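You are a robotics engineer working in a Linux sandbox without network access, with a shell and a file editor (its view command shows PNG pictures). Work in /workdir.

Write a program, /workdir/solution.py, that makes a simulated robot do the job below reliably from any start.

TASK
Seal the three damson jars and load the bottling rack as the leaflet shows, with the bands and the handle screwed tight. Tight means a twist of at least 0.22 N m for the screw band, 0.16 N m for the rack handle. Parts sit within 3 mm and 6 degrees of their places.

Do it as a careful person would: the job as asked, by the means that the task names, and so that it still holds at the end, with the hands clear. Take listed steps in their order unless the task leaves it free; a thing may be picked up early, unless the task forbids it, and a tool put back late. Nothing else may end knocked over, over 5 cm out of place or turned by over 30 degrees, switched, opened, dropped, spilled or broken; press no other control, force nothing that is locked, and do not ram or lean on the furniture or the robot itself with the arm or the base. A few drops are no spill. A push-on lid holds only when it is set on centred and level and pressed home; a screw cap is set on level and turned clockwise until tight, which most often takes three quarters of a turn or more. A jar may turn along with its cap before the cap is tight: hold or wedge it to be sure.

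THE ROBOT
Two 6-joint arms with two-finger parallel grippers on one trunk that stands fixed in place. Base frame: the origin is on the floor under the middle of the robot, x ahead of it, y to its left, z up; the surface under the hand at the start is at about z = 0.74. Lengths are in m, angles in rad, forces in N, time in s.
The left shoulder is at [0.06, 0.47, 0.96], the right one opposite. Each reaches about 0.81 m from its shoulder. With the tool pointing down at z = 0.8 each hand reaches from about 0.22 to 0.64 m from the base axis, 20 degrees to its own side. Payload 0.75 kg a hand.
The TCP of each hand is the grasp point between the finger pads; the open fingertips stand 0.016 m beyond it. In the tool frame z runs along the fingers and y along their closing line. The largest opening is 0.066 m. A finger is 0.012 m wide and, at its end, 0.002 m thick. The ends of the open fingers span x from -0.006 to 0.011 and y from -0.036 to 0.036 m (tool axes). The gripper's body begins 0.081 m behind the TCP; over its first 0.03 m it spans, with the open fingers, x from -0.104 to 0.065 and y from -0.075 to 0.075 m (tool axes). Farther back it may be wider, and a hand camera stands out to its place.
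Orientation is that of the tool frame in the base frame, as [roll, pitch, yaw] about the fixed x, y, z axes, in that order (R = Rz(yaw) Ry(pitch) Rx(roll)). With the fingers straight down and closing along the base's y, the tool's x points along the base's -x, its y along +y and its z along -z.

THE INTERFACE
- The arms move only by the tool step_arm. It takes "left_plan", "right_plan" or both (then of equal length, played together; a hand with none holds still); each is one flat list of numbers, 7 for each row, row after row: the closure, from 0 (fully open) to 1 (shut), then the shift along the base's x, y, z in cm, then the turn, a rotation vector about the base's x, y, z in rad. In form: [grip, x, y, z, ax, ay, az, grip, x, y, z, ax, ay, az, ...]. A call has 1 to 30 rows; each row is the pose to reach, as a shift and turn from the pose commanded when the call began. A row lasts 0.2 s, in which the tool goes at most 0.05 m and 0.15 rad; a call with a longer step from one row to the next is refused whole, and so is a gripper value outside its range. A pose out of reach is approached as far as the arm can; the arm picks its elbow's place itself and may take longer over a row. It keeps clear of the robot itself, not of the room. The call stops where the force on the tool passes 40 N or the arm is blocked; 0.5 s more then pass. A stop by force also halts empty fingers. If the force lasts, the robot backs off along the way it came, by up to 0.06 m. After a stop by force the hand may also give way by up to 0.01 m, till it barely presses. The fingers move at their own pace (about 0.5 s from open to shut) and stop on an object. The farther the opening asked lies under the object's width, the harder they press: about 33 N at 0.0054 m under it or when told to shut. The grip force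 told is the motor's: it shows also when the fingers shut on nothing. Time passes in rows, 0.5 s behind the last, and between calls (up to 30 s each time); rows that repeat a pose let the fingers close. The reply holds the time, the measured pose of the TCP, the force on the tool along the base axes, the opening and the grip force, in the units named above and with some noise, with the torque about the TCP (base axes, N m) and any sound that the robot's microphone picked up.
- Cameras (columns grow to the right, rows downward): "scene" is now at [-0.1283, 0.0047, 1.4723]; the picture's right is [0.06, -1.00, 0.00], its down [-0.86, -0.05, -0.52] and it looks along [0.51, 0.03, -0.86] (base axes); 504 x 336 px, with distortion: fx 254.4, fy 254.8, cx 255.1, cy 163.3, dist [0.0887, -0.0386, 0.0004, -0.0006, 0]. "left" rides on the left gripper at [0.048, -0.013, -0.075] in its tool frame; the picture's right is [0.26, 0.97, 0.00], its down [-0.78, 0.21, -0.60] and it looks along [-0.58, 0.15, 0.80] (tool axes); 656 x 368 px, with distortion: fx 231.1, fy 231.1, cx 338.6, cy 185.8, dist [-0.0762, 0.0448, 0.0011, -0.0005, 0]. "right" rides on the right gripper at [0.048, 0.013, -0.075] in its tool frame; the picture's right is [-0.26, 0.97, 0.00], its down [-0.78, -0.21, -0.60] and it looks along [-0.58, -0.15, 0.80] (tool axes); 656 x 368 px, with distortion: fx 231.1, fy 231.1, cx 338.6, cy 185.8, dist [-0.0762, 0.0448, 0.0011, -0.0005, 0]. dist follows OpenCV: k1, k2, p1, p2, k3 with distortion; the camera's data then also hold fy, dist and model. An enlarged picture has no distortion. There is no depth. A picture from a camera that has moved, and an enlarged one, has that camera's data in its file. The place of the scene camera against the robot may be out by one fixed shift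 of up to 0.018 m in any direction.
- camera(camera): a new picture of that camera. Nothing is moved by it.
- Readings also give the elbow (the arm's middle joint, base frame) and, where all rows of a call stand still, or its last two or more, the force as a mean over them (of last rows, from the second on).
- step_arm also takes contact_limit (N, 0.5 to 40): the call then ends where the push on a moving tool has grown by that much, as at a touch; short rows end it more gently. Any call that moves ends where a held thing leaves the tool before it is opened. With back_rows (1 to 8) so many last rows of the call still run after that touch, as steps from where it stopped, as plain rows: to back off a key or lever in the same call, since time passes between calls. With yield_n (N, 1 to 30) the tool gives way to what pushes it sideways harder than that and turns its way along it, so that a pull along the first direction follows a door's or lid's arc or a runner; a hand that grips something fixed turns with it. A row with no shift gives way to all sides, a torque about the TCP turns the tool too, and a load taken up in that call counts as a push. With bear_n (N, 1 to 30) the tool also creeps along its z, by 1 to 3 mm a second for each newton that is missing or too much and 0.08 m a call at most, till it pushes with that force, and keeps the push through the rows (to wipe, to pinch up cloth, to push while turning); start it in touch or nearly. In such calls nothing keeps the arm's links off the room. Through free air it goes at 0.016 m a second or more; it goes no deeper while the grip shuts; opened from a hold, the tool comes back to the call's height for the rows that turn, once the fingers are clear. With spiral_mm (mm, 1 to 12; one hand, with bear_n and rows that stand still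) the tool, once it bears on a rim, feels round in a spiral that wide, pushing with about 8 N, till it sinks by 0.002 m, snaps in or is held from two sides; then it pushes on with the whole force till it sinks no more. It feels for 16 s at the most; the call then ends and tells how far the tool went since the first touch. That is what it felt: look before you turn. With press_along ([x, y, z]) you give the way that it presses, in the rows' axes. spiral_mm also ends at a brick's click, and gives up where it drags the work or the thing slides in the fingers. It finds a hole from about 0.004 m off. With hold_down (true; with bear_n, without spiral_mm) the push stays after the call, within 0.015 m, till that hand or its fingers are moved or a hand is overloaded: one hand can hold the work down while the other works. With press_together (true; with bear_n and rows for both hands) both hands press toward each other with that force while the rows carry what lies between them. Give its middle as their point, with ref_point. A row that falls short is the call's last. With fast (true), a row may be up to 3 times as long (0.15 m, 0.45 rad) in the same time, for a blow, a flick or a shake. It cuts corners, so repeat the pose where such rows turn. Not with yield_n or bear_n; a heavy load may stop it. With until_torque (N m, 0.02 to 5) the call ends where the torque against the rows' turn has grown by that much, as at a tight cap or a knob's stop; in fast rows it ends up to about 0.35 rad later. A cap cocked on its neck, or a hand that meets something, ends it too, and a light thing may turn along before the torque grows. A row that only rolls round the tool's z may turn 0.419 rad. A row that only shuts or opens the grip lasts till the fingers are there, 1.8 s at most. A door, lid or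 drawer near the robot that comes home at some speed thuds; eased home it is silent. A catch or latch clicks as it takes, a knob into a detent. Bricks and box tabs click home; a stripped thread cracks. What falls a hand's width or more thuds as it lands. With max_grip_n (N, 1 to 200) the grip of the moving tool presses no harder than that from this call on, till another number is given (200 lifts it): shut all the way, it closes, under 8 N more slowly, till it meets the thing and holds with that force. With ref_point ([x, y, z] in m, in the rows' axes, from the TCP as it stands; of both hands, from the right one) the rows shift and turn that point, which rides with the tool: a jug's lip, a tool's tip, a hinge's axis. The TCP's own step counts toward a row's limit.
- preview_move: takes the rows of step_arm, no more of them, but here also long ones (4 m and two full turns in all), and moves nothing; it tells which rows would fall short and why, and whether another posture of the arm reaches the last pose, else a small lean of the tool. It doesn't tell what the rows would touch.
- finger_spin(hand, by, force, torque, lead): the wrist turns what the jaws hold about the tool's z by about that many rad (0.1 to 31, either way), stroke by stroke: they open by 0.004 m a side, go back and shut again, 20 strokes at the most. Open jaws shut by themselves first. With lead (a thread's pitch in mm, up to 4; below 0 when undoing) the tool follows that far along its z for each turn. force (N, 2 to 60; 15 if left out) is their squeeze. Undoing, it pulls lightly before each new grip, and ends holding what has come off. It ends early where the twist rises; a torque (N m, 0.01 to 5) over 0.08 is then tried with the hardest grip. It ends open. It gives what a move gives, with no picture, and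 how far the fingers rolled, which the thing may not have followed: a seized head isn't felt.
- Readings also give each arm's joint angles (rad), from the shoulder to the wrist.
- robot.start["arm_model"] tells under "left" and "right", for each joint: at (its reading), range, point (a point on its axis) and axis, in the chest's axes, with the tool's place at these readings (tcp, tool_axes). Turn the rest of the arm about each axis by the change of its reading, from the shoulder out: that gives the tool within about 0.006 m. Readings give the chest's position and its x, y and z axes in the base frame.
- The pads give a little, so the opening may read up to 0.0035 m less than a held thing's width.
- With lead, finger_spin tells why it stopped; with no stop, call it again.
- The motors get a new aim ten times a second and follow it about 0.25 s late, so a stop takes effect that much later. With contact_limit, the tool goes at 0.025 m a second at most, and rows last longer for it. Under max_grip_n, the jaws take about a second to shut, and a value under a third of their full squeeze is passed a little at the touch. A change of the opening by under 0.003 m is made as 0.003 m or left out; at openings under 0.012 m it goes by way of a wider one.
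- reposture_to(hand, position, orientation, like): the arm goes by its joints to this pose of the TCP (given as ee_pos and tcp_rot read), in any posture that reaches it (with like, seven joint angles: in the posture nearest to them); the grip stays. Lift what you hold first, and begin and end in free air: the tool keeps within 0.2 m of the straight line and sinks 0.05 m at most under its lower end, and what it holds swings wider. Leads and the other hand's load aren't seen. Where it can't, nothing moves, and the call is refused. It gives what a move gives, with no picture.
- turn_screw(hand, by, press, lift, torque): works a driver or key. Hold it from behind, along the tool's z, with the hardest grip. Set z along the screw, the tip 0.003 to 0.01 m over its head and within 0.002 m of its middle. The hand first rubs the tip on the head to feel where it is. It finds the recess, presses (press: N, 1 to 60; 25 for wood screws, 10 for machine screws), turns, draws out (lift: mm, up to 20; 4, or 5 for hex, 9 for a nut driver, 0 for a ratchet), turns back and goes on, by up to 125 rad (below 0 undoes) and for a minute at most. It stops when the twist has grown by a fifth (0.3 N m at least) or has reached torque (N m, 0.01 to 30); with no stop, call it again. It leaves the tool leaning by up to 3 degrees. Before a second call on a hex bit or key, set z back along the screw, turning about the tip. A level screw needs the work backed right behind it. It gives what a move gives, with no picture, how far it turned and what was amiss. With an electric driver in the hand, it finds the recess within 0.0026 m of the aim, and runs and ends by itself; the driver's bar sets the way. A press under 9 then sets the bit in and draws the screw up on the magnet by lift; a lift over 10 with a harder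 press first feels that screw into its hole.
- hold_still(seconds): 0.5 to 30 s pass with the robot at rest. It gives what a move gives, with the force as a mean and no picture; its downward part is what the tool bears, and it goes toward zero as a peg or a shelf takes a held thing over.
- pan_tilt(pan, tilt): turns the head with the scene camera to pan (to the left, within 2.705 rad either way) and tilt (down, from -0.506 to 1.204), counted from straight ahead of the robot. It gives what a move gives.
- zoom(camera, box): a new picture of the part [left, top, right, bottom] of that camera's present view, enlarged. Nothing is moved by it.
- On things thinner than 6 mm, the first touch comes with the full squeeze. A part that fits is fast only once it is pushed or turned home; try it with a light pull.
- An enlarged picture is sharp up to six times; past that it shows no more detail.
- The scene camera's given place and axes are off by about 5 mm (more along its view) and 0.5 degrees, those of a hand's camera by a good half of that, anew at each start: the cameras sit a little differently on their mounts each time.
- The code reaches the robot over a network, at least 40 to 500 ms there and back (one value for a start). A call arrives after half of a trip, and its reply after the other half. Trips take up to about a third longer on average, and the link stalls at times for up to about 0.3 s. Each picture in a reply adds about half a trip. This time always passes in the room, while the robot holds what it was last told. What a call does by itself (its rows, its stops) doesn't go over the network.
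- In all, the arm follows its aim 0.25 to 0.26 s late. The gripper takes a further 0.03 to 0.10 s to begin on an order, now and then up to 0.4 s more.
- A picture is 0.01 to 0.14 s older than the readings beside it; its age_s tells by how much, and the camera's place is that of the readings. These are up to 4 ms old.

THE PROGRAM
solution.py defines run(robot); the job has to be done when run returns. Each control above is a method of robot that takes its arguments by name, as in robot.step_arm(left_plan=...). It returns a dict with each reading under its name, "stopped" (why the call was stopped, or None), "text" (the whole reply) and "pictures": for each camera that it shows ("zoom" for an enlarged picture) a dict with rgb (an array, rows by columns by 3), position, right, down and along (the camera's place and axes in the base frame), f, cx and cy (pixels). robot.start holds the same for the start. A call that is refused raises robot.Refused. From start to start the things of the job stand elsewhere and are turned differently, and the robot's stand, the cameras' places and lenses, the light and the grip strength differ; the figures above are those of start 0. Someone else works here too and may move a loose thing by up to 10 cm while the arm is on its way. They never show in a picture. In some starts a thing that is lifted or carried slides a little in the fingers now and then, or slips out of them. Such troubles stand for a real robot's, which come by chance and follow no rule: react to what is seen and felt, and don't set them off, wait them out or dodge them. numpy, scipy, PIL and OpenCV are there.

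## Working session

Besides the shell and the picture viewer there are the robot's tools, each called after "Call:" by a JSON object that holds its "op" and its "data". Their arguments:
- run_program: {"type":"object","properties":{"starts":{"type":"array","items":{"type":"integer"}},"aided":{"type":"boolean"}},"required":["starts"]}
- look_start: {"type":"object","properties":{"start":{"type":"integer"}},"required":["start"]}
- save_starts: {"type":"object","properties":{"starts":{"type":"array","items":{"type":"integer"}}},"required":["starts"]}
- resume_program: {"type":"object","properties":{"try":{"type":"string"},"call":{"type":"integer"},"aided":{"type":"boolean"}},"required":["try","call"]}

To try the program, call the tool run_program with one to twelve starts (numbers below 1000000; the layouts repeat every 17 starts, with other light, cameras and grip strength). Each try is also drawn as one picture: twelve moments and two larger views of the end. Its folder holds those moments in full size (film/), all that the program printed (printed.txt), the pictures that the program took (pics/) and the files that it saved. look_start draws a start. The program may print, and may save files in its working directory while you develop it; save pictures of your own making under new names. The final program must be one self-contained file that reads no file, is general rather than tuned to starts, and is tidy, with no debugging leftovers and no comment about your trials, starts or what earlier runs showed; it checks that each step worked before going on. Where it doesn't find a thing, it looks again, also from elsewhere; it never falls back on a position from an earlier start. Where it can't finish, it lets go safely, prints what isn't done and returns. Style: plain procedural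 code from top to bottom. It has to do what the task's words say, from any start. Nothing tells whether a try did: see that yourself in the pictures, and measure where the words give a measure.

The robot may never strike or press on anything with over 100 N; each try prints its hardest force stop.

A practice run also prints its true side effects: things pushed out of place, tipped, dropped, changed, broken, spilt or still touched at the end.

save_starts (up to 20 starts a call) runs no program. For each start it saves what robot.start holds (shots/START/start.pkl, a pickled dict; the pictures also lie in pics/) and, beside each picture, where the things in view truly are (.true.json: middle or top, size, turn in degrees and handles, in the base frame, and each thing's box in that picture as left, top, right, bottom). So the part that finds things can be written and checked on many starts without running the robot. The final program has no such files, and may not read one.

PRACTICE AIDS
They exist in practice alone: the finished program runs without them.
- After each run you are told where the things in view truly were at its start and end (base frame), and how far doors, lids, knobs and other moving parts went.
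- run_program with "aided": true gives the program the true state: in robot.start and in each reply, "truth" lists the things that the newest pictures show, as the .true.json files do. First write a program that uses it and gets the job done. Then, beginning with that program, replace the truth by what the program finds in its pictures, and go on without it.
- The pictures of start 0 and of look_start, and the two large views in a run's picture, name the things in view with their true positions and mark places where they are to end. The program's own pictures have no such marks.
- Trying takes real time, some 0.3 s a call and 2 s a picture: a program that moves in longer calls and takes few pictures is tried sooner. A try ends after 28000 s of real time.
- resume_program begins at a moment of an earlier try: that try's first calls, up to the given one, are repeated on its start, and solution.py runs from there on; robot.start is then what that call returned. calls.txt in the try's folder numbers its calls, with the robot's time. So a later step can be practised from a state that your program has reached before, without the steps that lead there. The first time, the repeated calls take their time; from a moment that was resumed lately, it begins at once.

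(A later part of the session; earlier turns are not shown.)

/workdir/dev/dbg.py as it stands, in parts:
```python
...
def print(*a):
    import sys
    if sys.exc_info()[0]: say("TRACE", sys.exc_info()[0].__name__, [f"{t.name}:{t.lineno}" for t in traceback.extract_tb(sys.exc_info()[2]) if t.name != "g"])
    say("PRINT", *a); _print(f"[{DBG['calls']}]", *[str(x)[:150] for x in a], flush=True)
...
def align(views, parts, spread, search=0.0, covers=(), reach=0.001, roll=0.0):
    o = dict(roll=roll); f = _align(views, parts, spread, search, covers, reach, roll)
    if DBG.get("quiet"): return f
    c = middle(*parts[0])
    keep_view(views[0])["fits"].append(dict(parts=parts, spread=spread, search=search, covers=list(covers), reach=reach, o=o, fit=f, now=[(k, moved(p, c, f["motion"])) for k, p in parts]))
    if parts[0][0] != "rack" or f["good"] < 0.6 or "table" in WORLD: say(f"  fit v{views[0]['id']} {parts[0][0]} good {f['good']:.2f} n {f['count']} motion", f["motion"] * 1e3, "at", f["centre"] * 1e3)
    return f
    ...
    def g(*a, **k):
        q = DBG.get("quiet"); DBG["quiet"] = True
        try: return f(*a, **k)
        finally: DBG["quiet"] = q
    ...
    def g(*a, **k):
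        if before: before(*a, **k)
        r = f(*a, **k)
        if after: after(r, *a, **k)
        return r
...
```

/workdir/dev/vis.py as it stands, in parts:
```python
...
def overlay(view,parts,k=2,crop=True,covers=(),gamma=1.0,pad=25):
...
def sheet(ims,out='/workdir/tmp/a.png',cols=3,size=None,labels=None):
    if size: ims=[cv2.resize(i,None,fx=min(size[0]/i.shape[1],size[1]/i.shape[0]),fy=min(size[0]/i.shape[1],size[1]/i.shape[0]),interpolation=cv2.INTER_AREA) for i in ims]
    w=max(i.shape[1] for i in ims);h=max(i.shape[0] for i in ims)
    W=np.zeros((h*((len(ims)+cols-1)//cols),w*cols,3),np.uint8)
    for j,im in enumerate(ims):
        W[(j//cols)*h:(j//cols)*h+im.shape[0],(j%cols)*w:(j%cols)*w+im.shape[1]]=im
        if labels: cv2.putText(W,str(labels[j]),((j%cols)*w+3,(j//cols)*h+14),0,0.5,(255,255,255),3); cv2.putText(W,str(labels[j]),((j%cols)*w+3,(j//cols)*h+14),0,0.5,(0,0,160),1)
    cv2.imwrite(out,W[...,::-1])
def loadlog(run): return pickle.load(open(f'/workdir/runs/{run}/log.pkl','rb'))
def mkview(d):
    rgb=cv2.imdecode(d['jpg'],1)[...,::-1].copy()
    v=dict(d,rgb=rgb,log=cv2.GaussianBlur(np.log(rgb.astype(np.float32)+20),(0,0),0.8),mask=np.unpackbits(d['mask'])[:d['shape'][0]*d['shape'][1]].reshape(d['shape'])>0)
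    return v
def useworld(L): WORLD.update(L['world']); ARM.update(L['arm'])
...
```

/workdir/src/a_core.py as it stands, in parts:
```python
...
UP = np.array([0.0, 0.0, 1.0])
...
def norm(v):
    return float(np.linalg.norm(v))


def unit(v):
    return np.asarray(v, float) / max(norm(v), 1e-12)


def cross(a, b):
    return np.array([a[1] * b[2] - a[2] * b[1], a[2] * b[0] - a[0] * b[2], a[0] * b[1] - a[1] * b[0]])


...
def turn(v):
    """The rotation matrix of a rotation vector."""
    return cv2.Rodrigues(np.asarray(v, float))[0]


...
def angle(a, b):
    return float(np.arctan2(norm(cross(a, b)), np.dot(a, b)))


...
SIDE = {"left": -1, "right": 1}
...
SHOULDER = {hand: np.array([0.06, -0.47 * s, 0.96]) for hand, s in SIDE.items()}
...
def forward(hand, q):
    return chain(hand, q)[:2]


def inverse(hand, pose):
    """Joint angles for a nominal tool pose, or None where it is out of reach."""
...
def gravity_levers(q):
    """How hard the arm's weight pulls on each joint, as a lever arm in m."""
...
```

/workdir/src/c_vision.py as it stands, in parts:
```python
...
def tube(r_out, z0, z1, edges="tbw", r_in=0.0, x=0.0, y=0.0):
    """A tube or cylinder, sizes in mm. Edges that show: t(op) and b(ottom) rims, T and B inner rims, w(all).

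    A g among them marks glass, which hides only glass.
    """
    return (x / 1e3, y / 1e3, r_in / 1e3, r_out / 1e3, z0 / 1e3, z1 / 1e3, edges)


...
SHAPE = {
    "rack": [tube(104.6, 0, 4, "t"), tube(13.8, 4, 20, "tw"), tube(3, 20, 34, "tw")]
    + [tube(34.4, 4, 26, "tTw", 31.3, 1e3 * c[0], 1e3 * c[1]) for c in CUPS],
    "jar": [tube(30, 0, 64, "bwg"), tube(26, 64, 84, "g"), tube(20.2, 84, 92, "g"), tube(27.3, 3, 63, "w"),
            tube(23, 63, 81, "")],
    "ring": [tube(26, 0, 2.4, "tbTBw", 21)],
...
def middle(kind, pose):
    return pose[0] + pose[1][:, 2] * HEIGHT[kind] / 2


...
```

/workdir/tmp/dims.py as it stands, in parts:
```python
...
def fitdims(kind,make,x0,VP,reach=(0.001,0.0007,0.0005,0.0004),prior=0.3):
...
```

```bash
cd /workdir && cat > tmp/r2.py <<'E'
exec(open('/workdir/dev/vis.py').read())
np.set_printoptions(precision=0,suppress=True,linewidth=220)
for d in sorted(glob.glob('runs/03[56]_*/log.pkl')):
    L=pickle.load(open(d,'rb')); useworld(L); log=L['log']; out=[]
    for h in SIDE:
        rows=[]; w=0
        for a,b in zip(log,log[1:]):
            if b['name']=='step_arm' and h+'_plan' in b['args']:
                q=b['arm'][h]['q']; q0=a['arm'][h]['q']
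                P=np.array(b['args'][h+'_plan']).reshape(-1,7); s0=forward(h,b['arm'][h]['aim'])
                if len(P)>=30 or len(P)<4: continue
                aims=[inverse(h,(s0[0]+r[1:4]/100,turn(r[4:])@s0[1])) for r in P[-4:]]
                if any(x is None for x in aims): continue
                if aims[-1][1]-aims[-2][1]>0.01 and q0[1]-q[1]>0.01:
                    jar=0.049<b['r'][h+'_gripper_width']<0.056 and P[0,0]==1 and b['r'][h+'_grasp_force']>28
                    load=0.076*gravity_levers(q)[1]+jar*2.7*norm((forward(h,q)[0]-SHOULDER[h])[:2])/265
                    load0=0.076*gravity_levers(q0)[1]+jar*2.7*norm((forward(h,q0)[0]-SHOULDER[h])[:2])/265
                    rows.append((load*1e3,(q[1]-aims[-2][1])*1e3,load0*1e3))
        rows=np.array(rows)
        if len(rows)>5:
            big=rows[rows[:,0]>22]
            out.append(f"{h[0]} n{len(rows)} maxload {rows[:,[0,2]].max():.1f} lag/load {np.median((big[:,1]-8)/big[:,0]):.2f} top lags {np.sort(rows[:,1])[-3:]}")
    print(d[5:17],' | '.join(out))
E
python3 tmp/r2.py
```

```text
035_start102 l n101 maxload 30.1 lag/load 1.34 top lags [59. 61. 69.] | r n58 maxload 29.3 lag/load 1.68 top lags [61. 63. 66.]
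035_start103 l n87 maxload 29.3 lag/load 1.62 top lags [56. 58. 60.] | r n100 maxload 30.8 lag/load 1.51 top lags [71. 71. 72.]
035_start106 l n64 maxload 29.6 lag/load 1.50 top lags [54. 55. 62.] | r n41 maxload 30.3 lag/load 1.64 top lags [61. 61. 62.]
035_start110 
035_start111 l n23 maxload 31.3 lag/load 1.53 top lags [52. 54. 57.] | r n69 maxload 30.7 lag/load 1.60 top lags [54. 54. 58.]
035_start113 l n186 maxload 33.9 lag/load 1.74 top lags [68. 69. 70.] | r n62 maxload 30.0 lag/load 1.64 top lags [61. 61. 64.]
035_start117 l n104 maxload 29.6 lag/load 1.57 top lags [59. 60. 61.] | r n25 maxload 29.3 lag/load 1.58 top lags [52. 52. 58.]
035_start118 l n56 maxload 33.4 lag/load 1.42 top lags [54. 57. 60.] | r n36 maxload 29.6 lag/load 1.52 top lags [60. 60. 65.]
036_start121 l n6 maxload 24.8 lag/load 1.43 top lags [32. 38. 43.] | r n7 maxload 27.8 lag/load 1.51 top lags [34. 40. 44.]
036_start124 l n82 maxload 35.9 lag/load 1.50 top lags [56. 57. 64.] | r n34 maxload 30.7 lag/load 1.59 top lags [55. 57. 58.]
036_start125 l n143 maxload 38.3 lag/load 1.50 top lags [64. 66. 68.] | r n40 maxload 30.9 lag/load 1.54 top lags [53. 53. 54.]
036_start129 l n75 maxload 32.4 lag/load 1.51 top lags [54. 55. 68.] | r n19 maxload 30.6 lag/load 1.64 top lags [55. 56. 59.]
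036_start132 l n32 maxload 31.4 lag/load 1.57 top lags [59. 62. 63.] | r n64 maxload 31.2 lag/load 1.43 top lags [52. 53. 66.]
036_start133 l n119 maxload 32.6 lag/load 1.54 top lags [63. 64. 80.] | r n47 maxload 31.2 lag/load 1.65 top lags [57. 57. 57.]
036_start134 l n108 maxload 29.6 lag/load 1.49 top lags [54. 56. 58.] | r n23 maxload 29.3 lag/load 1.54 top lags [54. 56. 57.]
036_start135 l n67 maxload 29.9 lag/load 1.49 top lags [50. 51. 58.] | r n35 maxload 29.4 lag/load 1.48 top lags [53. 54. 55.]
```

```bash
cd /workdir && awk -F'[][]' '$2>=96 && $2<=125' runs/036_start125/debug.txt | grep -v "twist" | cut -c1-170 | head -30; echo; awk -F'[][]' '$2>=150 && $2<=190' runs/036_start132/debug.txt | grep -v "twist" | cut -c1-170 | head -30; echo;  awk -F'[][]' '$2>=355 && $2<=410' runs/036_start132/debug.txt | grep -v "twist" | cut -c1-170 | head -40
```

```text
[96]   inspect v19 thermometer True [0.6, 0.6, 0.6, -0.2, -0.24] thermometer [429, -245, 765] tilt 95 err [2.2, 1.2, -0.4] t95
[96] surveyed, missing {}
[96] searched, missing {}
[96] snap 96
[96] PLAN jar [561, 92, 786] tilt 0 err [0.4, 1.5, -0.1] t0 left lean 24 w 0.053 -> 2
[100]   fit v21 jar good 0.00 n 649 motion [-0.3 -0.2 -0.   0.  -0.   0. ] at [561.   91.6 785.9]
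[100] TRACE RuntimeError ['load:2290', 'make_move:2260', 'take:1844', 'grasp:1823', 'reach_round:1813']
[100] PRINT Trying again: the jar is not where it was.
[101] SURVEY True
[118]   fit v22 rack good 0.95 n 550 motion [ 0.   0.  -0.  -0.1 -0.  -0.2] at [398.   43.3 757. ]
[118]   fit v22 jar good 0.61 n 284 motion [ 0.3  0.  -0.1  0.2 -8.2 -0. ] at [461.7 198.3 785.8]
[118]   fit v22 jar good 0.42 n 308 motion [ 4.   0.9 -0.  16.5  8.9 -0. ] at [375.1 219.9 786. ]
[118]   fit v22 handle good 0.76 n 127 motion [  1.4  -2.    0.  -11.1 -11.6   4. ] at [ 561.9 -215.1  766.4]
[118]   fit v22 band good 0.54 n 102 motion [ 0.3  0.2 -0.1 -8.8 11.  -0. ] at [244.  248.  751.1]
[118]   fit v22 band good 0.50 n 101 motion [ -0.6   2.2  -0.1 -20.6  16.    0. ] at [409.9 386.3 751.2]
[118]   fit v22 band good 0.55 n 93 motion [  0.2  -0.1  -0.1 -20.8  17.6   0. ] at [529.8 388.6 751.3]
[118]   fit v22 lid good 0.89 n 73 motion [ 0.  -0.  -0.   2.   0.3  0. ] at [ 334.7 -105.6  744.6]
[118]   fit v22 lid good 0.87 n 73 motion [-0.   0.  -0.   4.1  4.7  0. ] at [ 315.7 -188.1  744.5]
[118]   fit v22 lid good 0.79 n 64 motion [ 0.1 -0.1 -0.1  5.5  4.4 -0. ] at [ 547.4 -369.4  744.4]
[118]   fit v22 ring good 0.94 n 80 motion [ 0.  -0.  -0.  -0.8  8.3 -0. ] at [ 425.3 -332.5  759.2]
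[118]   fit v22 ring good 0.90 n 79 motion [-0.  0. -0. -2.  4.  0.] at [ 424.4 -162.1  759.2]
[118]   fit v22 ring good 0.84 n 73 motion [ 0.1 -0.  -0.1 11.1 49.7 -0. ] at [ 426.2 -247.6  759.1]
[118]   fit v22 thermometer good 0.82 n 109 motion [-0.5 -1.9 -0.  -0.2  1.5  2.8] at [ 428.7 -247.3  764.6]
[118]   cand v22 jar 0.43@[583, -3, 786]
[123]   inspect v23 jar True [0.4, 0.4] jar [576, -3, 788] tilt 1 err [-0.2, 1.0, 2.4] t0
[123] surveyed, missing {}
[123] searched, missing {}
[123] snap 123
[123] PLAN jar [576, -3, 788] tilt 1 err [-0.2, 1.0, 2.4] t0 left lean 35 w 0.053 -> 2

[150]   settled 1.0 [ 0.5 -0.1 -0.4]
[150]   over [ 1.5 -1.5 26.6]
[151]   over [-0.1  0.6 19.7]
[152]   over [ 0.2 -1.8  1. ]
[156]   fit v32 rack good 0.80 n 464 motion [ 0.5 -0.2  0.5 -1.5 -2.6  0.8] at [383.3 -40.5 757.5]
[156]   fit v32 jar good 0.52 n 534 motion [ 0.3 -2.2 -0.2 -2.4 -2.5 -0. ] at [371.1  22.2 790.2]
[156] SITS True jar [ 0.4 -2.3 -0.2] tilt 0.2 jar:[373, 26, 790] y-58 t0 
[156] snap 156
[156] PLAN jar [404, 288, 786] tilt 0 err [1.9, 1.7, -0.1] t0 left lean 24 w 0.053 -> 1
[159]   fit v33 jar good 0.11 n 586 motion [-19.6 -24.1  -0.3  -0.5   0.6  -0. ] at [384.4 263.5 785.6]
[159] TRACE RuntimeError ['load:2290', 'make_move:2260', 'take:1844', 'grasp:1823', 'reach_round:1813']
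[159] PRINT Trying again: the jar is not where it was.
[160] SURVEY True
[177]   fit v34 rack good 0.82 n 452 motion [-1.2  0.4 -0.   0.3  0.3 -2.2] at [382.1 -40.1 757. ]
[177]   fit v34 handle good 0.77 n 127 motion [  1.1   2.    0.   -2.7   0.5 -10.7] at [ 607.7 -116.3  755.9]
[177]   fit v34 band good 0.63 n 86 motion [ 0.3  0.  -0.2 -0.6  8.9  0. ] at [593.   -4.6 751.1]
[177]   fit v34 band good 0.64 n 101 motion [ 0.3  0.4 -0.2 -7.  13.8  0. ] at [349.7 192.4 751. ]
[177]   fit v34 band good 0.53 n 83 motion [ 0.4 -1.4 -0.1 -1.1 11.6  0. ] at [634.1  85.9 751.1]
[177]   fit v34 lid good 0.93 n 52 motion [ 0.  -0.  -0.   0.8  4.7  0. ] at [ 726.1 -422.4  744.5]
[177]   fit v34 lid good 0.94 n 55 motion [-0.  -0.  -0.1 -0.7 10.8  0. ] at [ 687.6 -331.6  744.4]
[177]   fit v34 lid good 0.89 n 70 motion [-0.  -0.   0.1 -2.5 -3.6  0. ] at [ 301.2 -234.7  744.8]
[177]   fit v34 ring good 0.99 n 74 motion [-0.   0.  -0.   0.6  5.9 -0. ] at [ 446.2 -447.5  759.2]
[177]   fit v34 ring good 1.00 n 72 motion [ 0.  -0.   0.   0.5  6.2  0. ] at [ 480.9 -280.6  759.2]
[177]   fit v34 ring good 0.99 n 70 motion [ 0.9 -1.   0.1 -3.7 -3.6 -1.6] at [ 415.1 -327.6  765.5]
[177]   fit v34 thermometer good 0.78 n 82 motion [ -0.2  -0.5   0.  -18.4  -3.3  -0.6] at [ 409.4 -287.3  753.3]
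[177]   cand v34 jar 0.65@[480, 242, 786] 0.38@[455, 232, 786] 0.02@[365, 649, 786]
[181]   inspect v35 jar True [0.53, 0.5] jar [481, 239, 787] tilt 3 err [2.9, -1.5, 1.4] t0
[181] surveyed, missing {}
[181] searched, missing {}
[181] snap 181

[357]   fit v68 rack good 0.86 n 327 motion [-0.5 -0.2  0.7  6.7 -4.5 -1.2] at [382.5 -39.3 757.7]
[357]   fit v68 lid good 0.73 n 176 motion [ 1.   0.5  1.9 -9.6 16.3  0. ] at [333.4 -82.8 837.5]
[357]   fit v68 lid good 0.98 n 46 motion [  0.9   0.7  -2.1  20.9 -10.7   0. ] at [334.1 -82.2 825.2]
[357] SITS True lid [  1.8   1.2 -10.4] tilt 1.3 lid:[337, -79, 836] y-17 t0 jar:[337, -80, 790] y112 t0
[357] snap 357
[357] PLAN band [593, -5, 751] tilt 0 err [-0.4, 0.4, 0.2] t0 left lean 45 w 0.06 -> 2
[361]   fit v69 band good 0.80 n 334 motion [ 2.2 -0.6 -0.3  3.1  7.2 -0.1] at [594.9  -5.2 750.9]
[363]   fit v70 band good 0.81 n 402 motion [-0.1  0.1  0.6 -2.7 -7.4 -0. ] at [594.9  -5.2 751.5]
[371] gripped band [595, -5, 752] tilt 0 err [0.8, -1.1, -0.5] t0 width 0.0585 force 28.0 off [ 0.3 -0.3  1.2] moved [ 0.2  0.5 -0. ]
[374]   fit v71 band good 0.43 n 208 motion [ 0.2 -0.9 -1.1  8.4 25.9 -0.6] at [404.4 -62.2 885.6]
[374]   fit v71 band good 0.46 n 205 motion [ 1.5 -6.4 -7.5 -7.5 15.1  2.3] at [405.7 -67.  879.3]
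[374]   fit v71 band good 0.48 n 204 motion [-0.4 -3.9 -2.4 95.5 45.1 -8. ] at [403.7 -66.  884.3]
[374]   fit v71 band good 0.43 n 102 motion [-0.1 -6.2 -1.6 23.4  3.   0.6] at [404.1 -66.1 885.4]
[374]   fit v71 band good 0.21 n 243 motion [ -0.1  -0.   -7.7  49.7 -23.8   7. ] at [404.1 -62.8 879.1]
[374]   fit v71 band good 0.37 n 125 motion [ -6.9  -3.4  -5.1  13.2 -19.4  -9.4] at [397.3 -62.7 882.3]
[374]   fit v71 band good 0.18 n 238 motion [-0.1  2.4  5.4 36.   0.4 -0.3] at [404.1 -61.1 892.5]
[374] TRACE RuntimeError ['load:2290', 'make_move:2261', 'put_in:2089', 'look_over:1982', 'check_grip:1890']
[374] PRINT Trying again: the band is not in the fingers as it was.
[377]   fit v72 band good 0.72 n 315 motion [ 0.7  0.4  0.2 -2.9  0.6 -0.3] at [451.7 279.1 801.3]
[383]   fit v73 band good 0.71 n 314 motion [  0.1  -2.1  -0.7   6.7 -11.6   1.1] at [449.9 277.7 751.7]
[383] SURVEY True
[400]   fit v74 rack good 0.80 n 408 motion [-0.4 -1.2 -0.1 -0.2  0.5 -5.3] at [382.2 -40.4 756.9]
[400]   fit v74 handle good 0.78 n 126 motion [  1.1   2.    0.   -2.4   0.4 -10. ] at [ 607.7 -116.3  755.9]
[400]   fit v74 band good 0.61 n 94 motion [ -3.1   3.   -0.2 -10.2  14.    0. ] at [446.8 280.6 751.5]
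[400]   fit v74 band good 0.64 n 101 motion [ 0.3  0.4 -0.2 -7.  15.5  0. ] at [349.7 192.4 751. ]
[400]   fit v74 band good 0.64 n 83 motion [  0.8   0.4  -0.1 -12.7  19.6   0. ] at [634.5  87.7 751.2]
[400]   fit v74 thermometer good 0.57 n 104 motion [-4.8 -1.4 -0.  -0.8  1.6  8.4] at [ 404.8 -288.2  753.2]
[400] surveyed, missing {}
[400] searched, missing {}
[400] snap 400
[400] PLAN band [634, 87, 751] tilt 0 err [-0.4, 1.4, 0.3] t0 left lean 35 w 0.06 -> 2
[403]   fit v75 band good 0.76 n 320 motion [ 2.2 -1.9 -0.6  5.3  6.9 -0.1] at [635.9  85.4 750.6]
[405]   fit v76 band good 0.80 n 396 motion [-0.4  0.4  1.   0.5  0.4 -0.1] at [635.5  85.7 751.7]
[410] gripped band [636, 86, 752] tilt 1 err [0.4, -1.2, -0.3] t0 width 0.058 force 28.2 off [1.  0.2 0.8] moved [-0.3 -0.1 -0.2]
```

```bash
cd /workdir && cat tmp/v5.py; python3 tmp/v5.py 036_start132 71,72 700; grep -h "fit v.* band good" runs/036_start1{24,25,29,32,34,35}/debug.txt | awk '{print $6}' | sort -n | uniq -c | head -30 | tr '\n' ';'
```

```text
# v5.py RUN id,id,... [size] : whole views with fits
exec(open('/workdir/dev/vis.py').read())
ims=[];lab=[]; size=int(sys.argv[-1]) if sys.argv[-1].isdigit() and len(sys.argv)%2==0 else 520
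for run,ids in zip(sys.argv[1::2],sys.argv[2::2]):
  L=loadlog(findrun(run))
  for i in map(int,ids.split(',')):
    d=L['views'][i]; v=mkview(d); im=((v['rgb']/255.)**.75*255); im[v['mask']]+=(0,0,25); im=np.clip(im,0,255).astype(np.uint8); k=size/im.shape[1]; im=cv2.resize(im,None,fx=k,fy=k,interpolation=cv2.INTER_CUBIC if k>1 else cv2.INTER_AREA)
    for j,f in enumerate(d['fits']):
        for kind,pose in f['now']:
            p=seen_edges(v,kind,pose,f['covers'])[1]
            for u in ((p+.5)*k)[in_view(v,p)].astype(int): cv2.circle(im,(int(u[0]),int(u[1])),int(size>700),[(0,255,255),(255,255,0),(255,0,255)][j%3],-1)
    ims.append(im); lab.append(f"v{i} "+" ".join(f"{f['parts'][0][0]} {f['fit']['good']:.2f}" for f in d['fits']))
sheet(ims,cols=min(len(ims),1600//size),labels=lab)
      1 0.18;      1 0.21;      1 0.22;      1 0.26;      2 0.29;      2 0.30;      2 0.31;      3 0.32;      2 0.33;      2 0.34;      2 0.36;      2 0.37;      1 0.39;      1 0.40;      3 0.42;      4 0.43;      1 0.44;      1 0.45;      1 0.46;      1 0.48;      4 0.50;      3 0.51;      1 0.52;      2 0.53;      3 0.54;      5 0.55;      4 0.56;      4 0.57;      5 0.58;      2 0.59;
```

View /workdir/tmp/a.png

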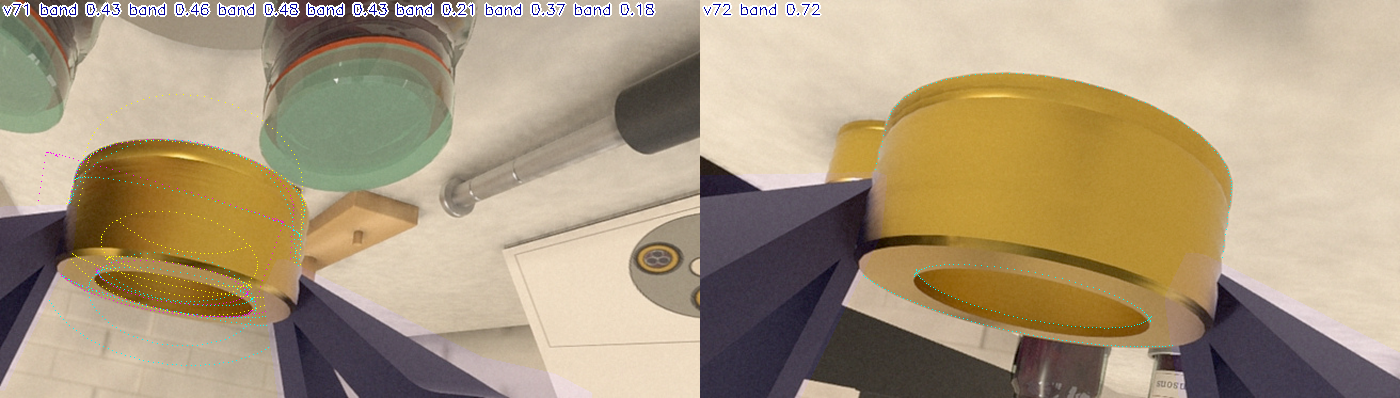

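```bash
cd /workdir && cat tmp/dims.py | head -40; cat > tmp/r3.py <<'E'
exec(open('/workdir/dev/vis.py').read())
L=loadlog('036_start132'); d=L['views'][72]; v=mkview(d); f=d['fits'][0]
im=overlay(v,f['now'],k=3,covers=f['covers'],gamma=.8); print(im.shape, v['rgb'].shape)
ims=[im]
L=loadlog('036_start134')
for d in L['views']:
    for f in d['fits']:
        if f['parts'][0][0]=='band' and f['fit']['count']>380 and len(ims)<2: ims.append(overlay(mkview(d),f['now'],k=3,covers=f['covers'],gamma=.8))
sheet(ims,cols=2,size=(950,800))
E
python3 tmp/r3.py
```

```text
exec(open('/workdir/dev/vis.py').read())
from scipy.spatial import cKDTree
def fitdims(kind,make,x0,VP,reach=(0.001,0.0007,0.0005,0.0004),prior=0.3):
    x=np.array(x0,float); VP=[list(a) for a in VP]
    for r in reach:
        SHAPE[kind]=make(*x); E=[]
        for v,pose in VP:
            P,p,n=seen_edges(v,kind,pose); ok=in_view(v,p); p,n=p[ok],n[ok]
            off,w=nearest_edges(v,TINT.get(kind),p,n,max(1.5,r/pixel_size(v,pose[0]))); E.append((p+n*off[:,None],n,w))
        def res(y):
            SHAPE[kind]=make(*y[:len(x)]); out=[]
            for i,((v,pose),(q,n0,w)) in enumerate(zip(VP,E)):
                m=y[len(x)+6*i:][:6]/1e3; P,p,n=seen_edges(v,kind,moved(pose,pose[0],m),spacing=2.0)
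                j=cKDTree(np.c_[p,20*n]).query(np.c_[q,20*n0])[1]
                out.append(((q-p[j])*n[j]).sum(1)*w*pixel_size(v,pose[0])*1e3)
            return np.r_[np.concatenate(out),(y[:len(x)]-x0)*prior,y[len(x):]*0.01]
        s=least_squares(res,np.r_[x,np.zeros(6*len(VP))]+1e-9,loss='cauchy',f_scale=r*400,diff_step=None,max_nfev=12)
        x=s.x[:len(x)]
        for i,a in enumerate(VP): a[1]=moved(a[1],a[1][0],s.x[len(x)+6*i:][:6]/1e3)
        print(kind,x,np.median(np.abs(s.fun)))
    SHAPE[kind]=make(*x); return VP
if __name__=='__main__':
    L=loadlog('007_start20'); S=pickle.load(open('tmp/g1.pkl','rb'))
    print([(i,e['tag']) for i,e in enumerate(L) if e['name']=='zoom'])
    G=lambda k:[(read_view(L[i]['r']['pictures']['zoom']),p) for i,kk,p in S if kk==k]
    ims=[]
    for k,make,x0 in [('ring',lambda a,b:[tube(26,0,a,'tbTBw',b)],[3,21.3]),
        ('handle',lambda a,b,c,d,e:[tube(a,0,b,'tbw'),tube(c,b,d,'w'),tube(17,d,135,'tbw')],[13,4,7.6,97,0]),
        ('band',lambda a,b,c,d:[tube(30,0,a,'bwB',b),tube(30,a,c,'tTB',d)],[21,27.5,23,20]),
        ('lid',lambda a:[tube(26,0,a)],[10])]:
        VP=fitdims(k,make,x0,G(k)); ims+=[overlay(v,[(k,p)],gamma=.7) for v,p in VP]
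    sheet(ims,cols=3,size=(650,560))
    import json
    print({t['name']:t['size'] for c in('scene','left','right') for t in json.load(open(f'shots/0/pics/000_{c}.true.json'))['things']})
(919, 1184, 3) (373, 656, 3)
```

View /workdir/tmp/a.png

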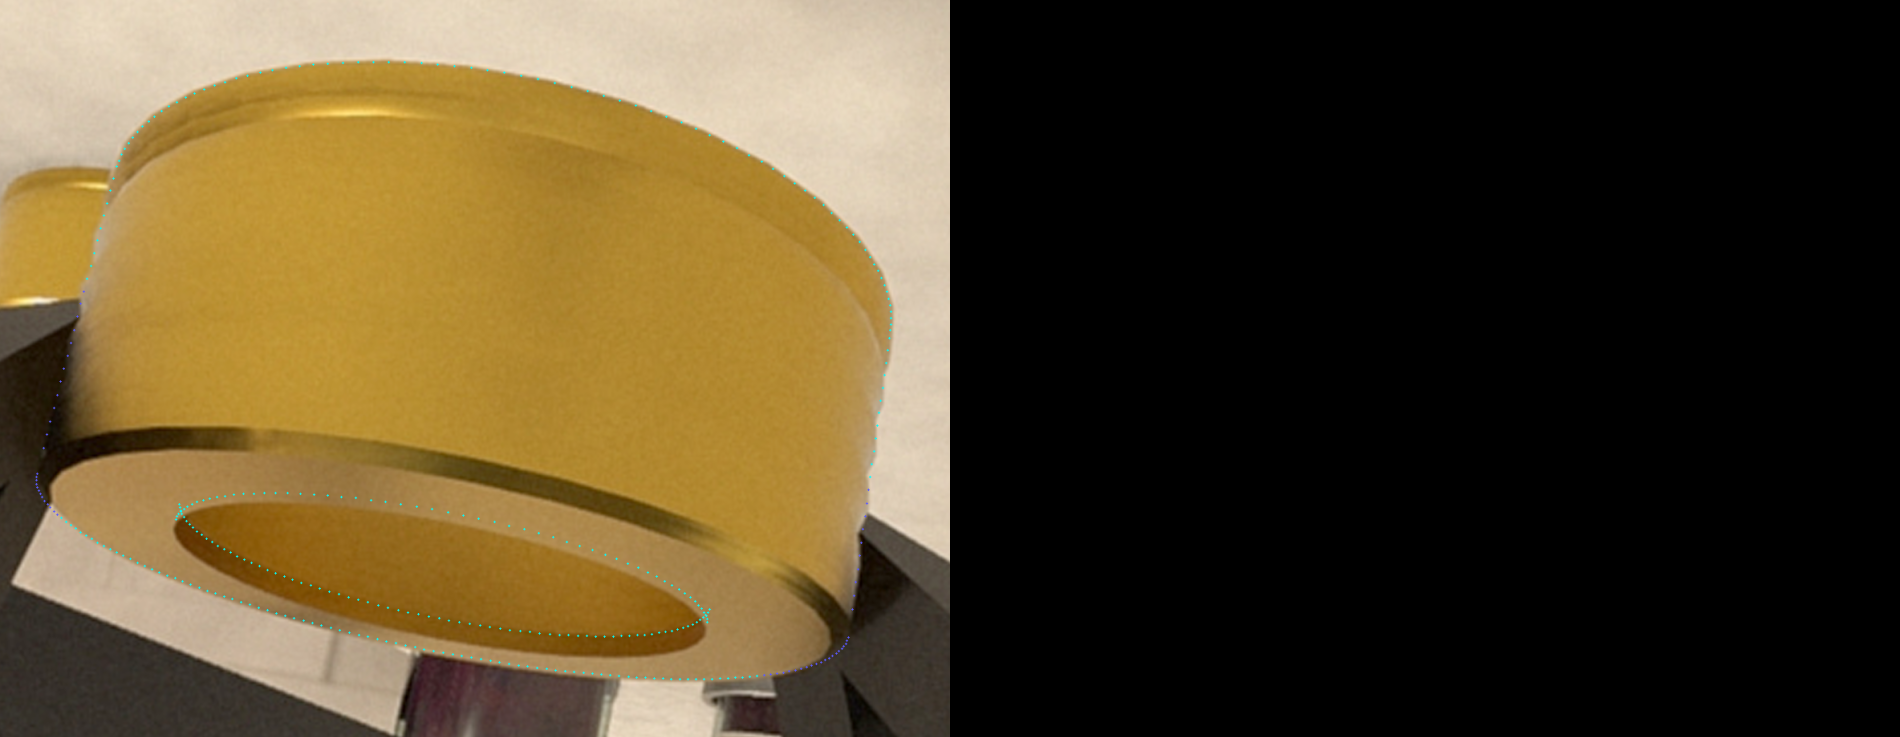

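```bash
cd /workdir && cat > tmp/r4.py <<'E'
__name__='x'
exec(open('/workdir/tmp/dims.py').read())
import json
print({t['name']:t['size'] for t in json.load(open('shots/0/pics/000_scene.true.json'))['things']})
VP=[]
for run in ('036_start132','036_start135','036_start129','036_start133'):
    L=loadlog(run); n=0
    for d in L['views']:
        for f in d['fits'][:1]:
            if f['parts'][0][0]=='band' and f['fit']['count']>300 and f['fit']['good']>0.6 and 'hand' in d and n<5 and d['id']%2==0:
                VP.append((mkview(d),f['now'][0][1])); n+=1
print(len(VP),[round(float(unit(v['pose'][0]-middle('band',p))@p[1][:,2]),2) for v,p in VP])
def make(hb,rw,hw,rt,H,rh,hf): return [tube(30,0,hb,'btBw',28),tube(rw,hb,hw,'tw',28),tube(rt,hf,H,'tTB',rh)]
VP=fitdims('band',make,[2.5,29.4,21.8,28.7,22.8,20.4,21.6],VP,prior=0.5)
sheet([overlay(v,[('band',p)],gamma=.8) for v,p in VP[:6]],cols=3,size=(620,500))
E
time python3 tmp/r4.py
```

```text
{'bottling rack': [0.21, 0.21, 0.034], 'damson jar': [0.06, 0.06, 0.092], 'rubber ring': [0.052, 0.052, 0.003], 'glass lid': [0.052, 0.052, 0.01], 'bottling thermometer': [0.042, 0.042, 0.098], 'screw band': [0.06, 0.06, 0.023], 'rack handle': [0.034, 0.034, 0.135], 'ring rest': [0.25, 0.06, 0.018]}
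18 [0.44, 0.33, 0.59, 0.91, 0.91, 0.92, 0.92, 0.92, 0.91, 0.91, 0.82, 0.9, 0.9, 0.28, 0.7, 0.7, 0.66, 0.89]
band [ 4.03 29.75 22.95 28.93 23.84 20.39 21.92] 0.10092588922835645
band [ 3.85 29.75 22.97 28.89 23.96 20.35 21.93] 0.09194126296535758
band [ 3.76 29.76 23.   28.86 24.01 20.34 21.93] 0.08421794131766983
band [ 3.65 29.75 22.98 28.82 24.   20.31 21.92] 0.07693765402901513
real	1m50.760s
user	1m58.293s
sys	0m0.347s
```

View /workdir/tmp/a.png

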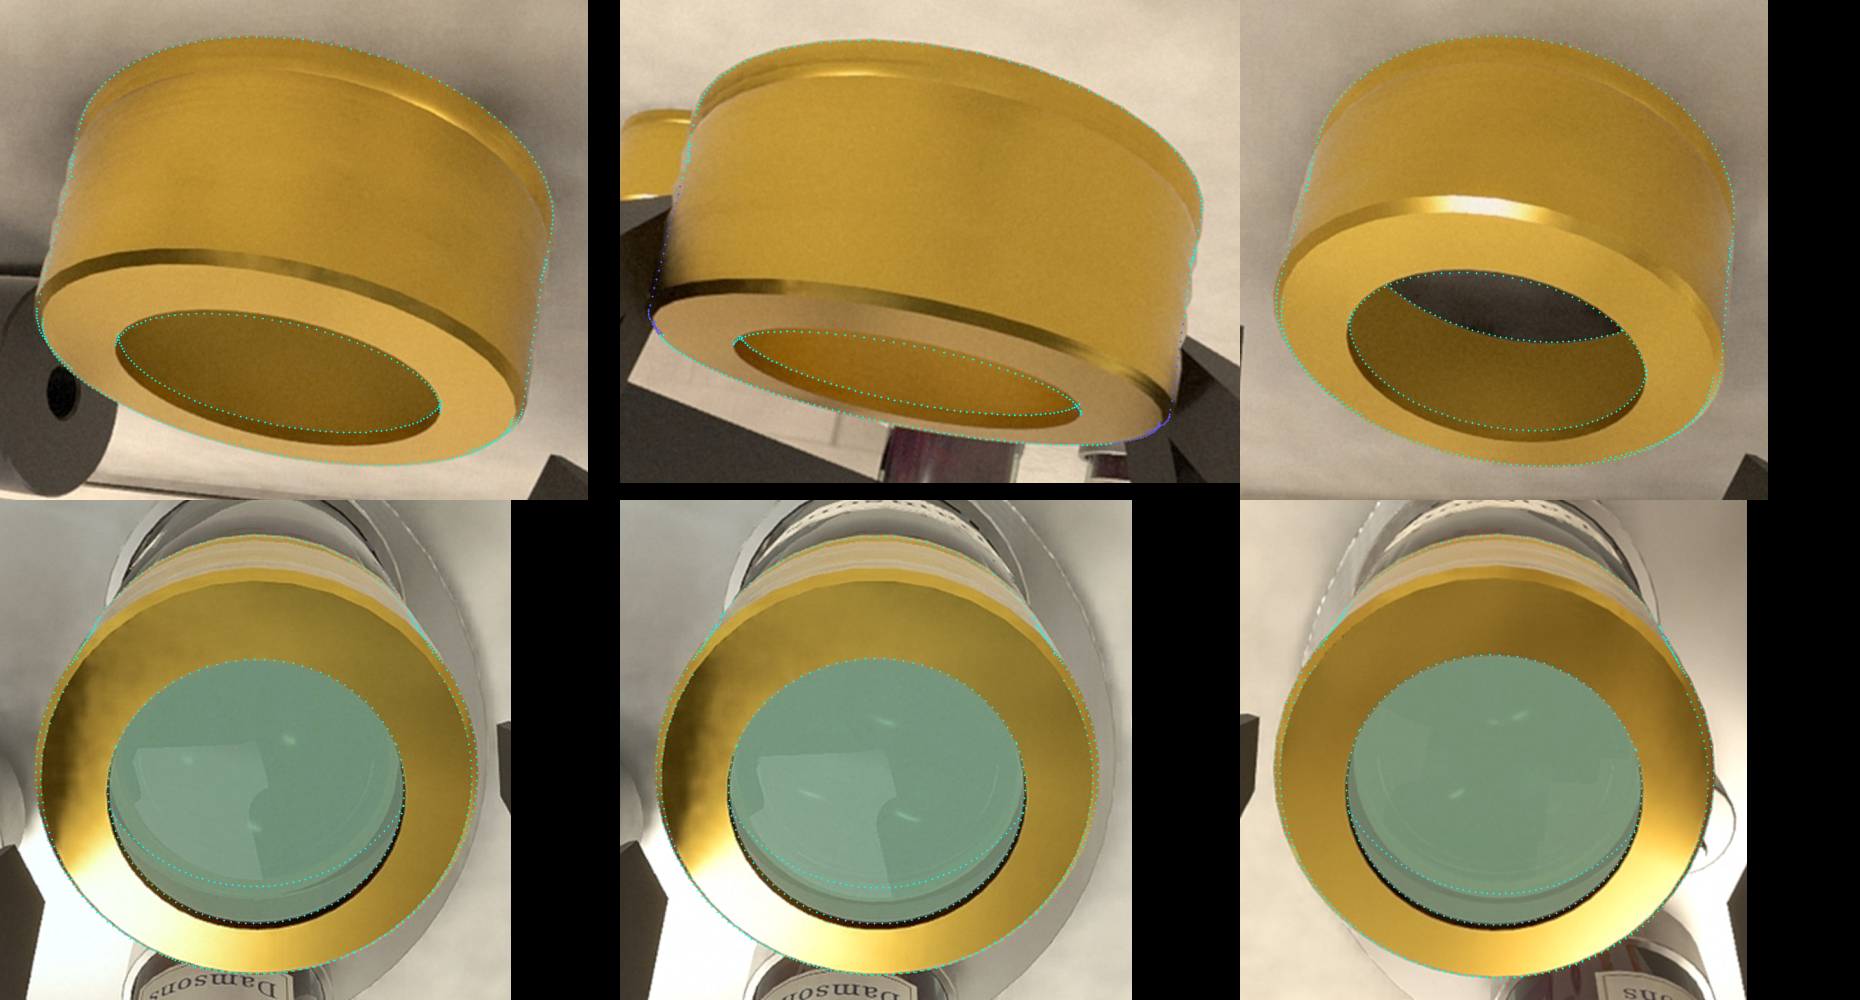

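```bash
cd /workdir && cat tmp/s9.py; cat > tmp/r5.py <<'E'
exec(open('/workdir/dev/vis.py').read())
old=SHAPE['band']
def make(k): return [tube(30*k,0,3.65*k,'bBw',28),tube(29.75*k,3.65*k,23*k,'tw',28),tube(28.8*k,21.9*k,24*k,'tTB',20.3*k)]
R={}
for run in ('036_start132','036_start135','036_start129','036_start133','036_start134','036_start124'):
    L=loadlog(run)
    for d in L['views']:
        F=[f for f in d['fits'] if f['parts'][0][0]=='band' and 'spread' in f]
        if not F or 'hand' not in d: continue
        f=F[0]; v=mkview(d); held=d['width']<0.062
        sits=not held and any(g['parts'][0][0]=='rack' for g in d['fits'])
        table=f['parts'][0][1][0][2]<0.76 and not held
        if not (held or sits or table): continue
        for name,shape in (('old',old),('.985',make(.985)),('.975',make(.975))):
            SHAPE['band']=shape; g=align([v],f['parts'],f['spread'],f['search'],f['covers'],f['reach'])
            m=g['pose'][0]-f['parts'][0][1][0]; ray=unit(g['centre']-v['pose'][0]); h=unit(ray*[1,1,0])
            if sits and m[2]<-0.0045: m[2]+=0.005
            R.setdefault(('held' if held else 'sits' if sits else 'table',name),[]).append([g['good'],1e3*m@h,1e3*m[2]])
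for k,a in sorted(R.items()): a=np.array(a); print(k,len(a),np.median(a,0),a.std(0),'min good',np.sort(a[:,0])[:4])
E
time python3 tmp/r5.py
```

```text
# relative error held part vs base part in look_over views
exec(open('/workdir/dev/vis.py').read())
N={"bottling rack": "rack", "damson jar": "jar", "rubber ring": "ring", "glass lid": "lid", "screw band": "band","rack handle":"handle","bottling thermometer":"thermometer"}
np.set_printoptions(precision=1,suppress=True)
for run in sys.argv[2:]:
    L=loadlog(findrun(run)); useworld(L); D=L['world']['d']; last=None
    for d in L['views']:
        fs=[f for f in d['fits'] if f.get('spread') is not None and list(f['spread'][:3])==[0.0015,0.0015,0.0006]]
        if not fs or 'hand' not in d: continue
        b=fs[0]; held=[f for f in d['fits'] if f.get('search')==0.007]; hk=held[0]['parts'][0][0]; bk=b['parts'][0][0]
        if hk not in sys.argv[1]: continue
        h=max(held,key=lambda f:f['fit']['good']); r=[f for f in d['fits'] if f['parts'][0][0]=='rack'][0]
        def tr(k,c):
            T=[np.array(t['centre']) for t in d['truth'] if N.get(t['name'])==k]; return min(T,key=lambda t:norm(t+D-c)) if T else np.full(3,np.nan)
        eh=h['fit']['centre']-tr(hk,h['fit']['centre']); eb=b['fit']['centre']-tr(bk,b['fit']['centre']); e0=middle(*b['parts'][0])-tr(bk,b['fit']['centre'])
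        ray=unit(b['fit']['centre']-d['pose'][0]); key=tuple((b['fit']['centre'][:2]*50).round())+(hk,)
        if key==last: continue
        last=key; a=unit(ray*[1,1,0]); F=np.array([a,cross(UP,a),UP])
        print(run[-3:],d['id'],hk,'on',bk,'steep %.0f dist %.0f'%(np.degrees(np.arcsin(-ray[2])),1e3*norm(b['fit']['centre']-d['pose'][0])),'g %.2f'%b['fit']['good'],'base-held',F@(eb-eh)*1e3,'byrack-held',F@(e0-eh)*1e3,'rack n',r['fit']['count'],'ez held %.1f base %.1f'%(eh[2]*1e3,eb[2]*1e3))
('held', '.975') 75 [ 0.7  -1.49  2.21] [0.13 1.23 2.11] min good [0.31 0.36 0.43 0.5 ]
('held', '.985') 75 [ 0.75 -0.94  1.35] [0.12 1.24 1.85] min good [0.31 0.36 0.43 0.54]
('held', 'old') 75 [ 0.75 -0.01  0.24] [0.12 0.87 1.51] min good [0.31 0.32 0.44 0.52]
('sits', '.975') 40 [ 0.75 -0.31 -1.28] [0.12 1.03 2.44] min good [0.04 0.6  0.62 0.65]
('sits', '.985') 40 [ 0.75  0.22 -0.22] [0.12 0.99 2.18] min good [0.04 0.61 0.61 0.65]
('sits', 'old') 40 [ 0.8   1.31 -1.56] [0.15 1.3  0.94] min good [0.06 0.6  0.61 0.61]
('table', '.975') 44 [ 0.66 -1.57  3.17] [0.15 4.31 1.46] min good [0.06 0.17 0.43 0.55]
('table', '.985') 44 [ 0.68 -1.12  1.76] [0.15 4.41 1.31] min good [0.06 0.16 0.55 0.58]
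('table', 'old') 44 [0.73 0.03 0.1 ] [0.14 4.33 2.22] min good [0.07 0.19 0.57 0.62]
real	0m41.766s
user	1m20.482s
sys	0m0.853s
```

```bash
cd /workdir && cat > tmp/r5.py <<'E'
exec(open('/workdir/dev/vis.py').read())
N={"bottling rack": "rack", "damson jar": "jar", "rubber ring": "ring", "glass lid": "lid", "screw band": "band","rack handle":"handle","bottling thermometer":"thermometer"}
old=SHAPE['band']
def make(k): return [tube(30*k,0,3.65*k,'bBw',28),tube(29.75*k,3.65*k,23*k,'tw',28),tube(28.8*k,21.9*k,24*k,'tTB',20.3*k)]
def two(k): return [tube(30*k,0,3.65*k,'bB',28),tube(29.75*k,3.65*k,23.2*k,'tw',28),tube(28.8*k,21.9*k,24*k,'TB',20.3*k)]
def one(k): return [tube(29.85*k,0,23.3*k,'btBw',28),tube(28.8*k,21.9*k,24*k,'TB',20.3*k)]
R={}
for run in ('036_start132','036_start135','036_start129','036_start133','036_start134','036_start124','036_start125'):
    L=loadlog(run); D=L['world']['d']; last=None
    for d in L['views']:
        F=[f for f in d['fits'] if f['parts'][0][0]=='band' and 'spread' in f]
        if not F or 'hand' not in d: continue
        f=F[0]; v=mkview(d); held=d['width']<0.062
        rk=[g for g in d['fits'] if g['parts'][0][0]=='rack']; ld=[g for g in d['fits'] if g['parts'][0][0]=='lid']
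        if not rk: continue
        def tr(k,c):
            T=[np.array(t['centre']) for t in d['truth'] if N.get(t['name'])==k]; return min(T,key=lambda t:norm(t+D-c)) if T else np.full(3,np.nan)
        ref=ld[0]['fit']['centre']-tr('lid',ld[0]['fit']['centre']) if held and ld else rk[0]['fit']['centre']-tr('rack',rk[0]['fit']['centre'])
        for name,shape in (('old',old),('3 .985',make(.985)),('3 .995',make(.995)),('2 .985',two(.985)),('2 .995',two(.995)),('1 .99',one(.99))):
            SHAPE['band']=shape; g=align([v],f['parts'],f['spread'],f['search'],f['covers'],f['reach'])
            c=g['pose'][0]+0.0115*g['pose'][1][:,2]; m=c-tr('band',c)-ref; ray=unit(g['centre']-v['pose'][0]); h=unit(ray*[1,1,0])
            if np.isfinite(m).all() and norm(m)<0.02: R.setdefault(('held' if held else 'sits',name),[]).append([g['good'],1e3*m@h,1e3*m@cross(UP,h),1e3*m[2],np.degrees(angle(g['pose'][1][:,2],UP))])
for k,a in sorted(R.items()): a=np.array(a); print(k,len(a),np.median(a,0),'mad',1.48*np.median(np.abs(a-np.median(a,0)),0),'min good',np.sort(a[:,0])[:4])
E
time python3 tmp/r5.py
```

```text
('held', '1 .99') 68 [ 0.74  0.38  0.08 -0.28  1.4 ] mad [0.09 0.57 0.43 0.51 0.95] min good [0.31 0.33 0.54 0.57]
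('held', '2 .985') 68 [0.71 0.1  0.1  0.27 1.17] mad [0.09 0.52 0.48 0.43 0.9 ] min good [0.32 0.34 0.58 0.6 ]
('held', '2 .995') 68 [ 0.74  0.75  0.09 -0.65  1.22] mad [0.09 0.65 0.46 0.73 0.86] min good [0.32 0.33 0.44 0.6 ]
('held', '3 .985') 68 [0.7  0.13 0.23 0.42 0.97] mad [0.08 1.01 0.51 0.6  1.08] min good [0.29 0.36 0.41 0.47]
('held', '3 .995') 68 [ 0.74  0.7   0.22 -0.38  1.  ] mad [0.09 1.05 0.47 0.58 1.  ] min good [0.29 0.36 0.42 0.51]
('held', 'old') 68 [ 0.73  0.79  0.11 -0.82  0.78] mad [0.08 0.74 0.48 0.8  0.67] min good [0.32 0.34 0.42 0.52]
('sits', '1 .99') 52 [ 0.77  0.23  0.18 -0.64  0.61] mad [0.06 0.85 0.54 0.61 0.4 ] min good [0.65 0.7  0.71 0.71]
('sits', '2 .985') 52 [ 0.82 -0.28  0.17  0.32  0.42] mad [0.04 0.7  0.54 0.58 0.26] min good [0.69 0.7  0.74 0.75]
('sits', '2 .995') 52 [ 0.84  0.5   0.18 -0.94  0.38] mad [0.06 0.98 0.53 0.59 0.26] min good [0.71 0.74 0.75 0.76]
('sits', '3 .985') 52 [ 0.76 -0.42  0.15  0.71  0.33] mad [0.04 0.72 0.53 0.72 0.24] min good [0.61 0.61 0.65 0.65]
('sits', '3 .995') 52 [ 0.77  0.37  0.15 -0.56  0.33] mad [0.05 0.89 0.54 0.68 0.21] min good [0.61 0.62 0.64 0.66]
('sits', 'old') 52 [ 0.83  1.05  0.19 -1.75  0.86] mad [0.09 1.09 0.47 0.63 0.27] min good [0.6  0.61 0.61 0.65]
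real	1m1.187s
user	1m55.835s
sys	0m1.042s
```

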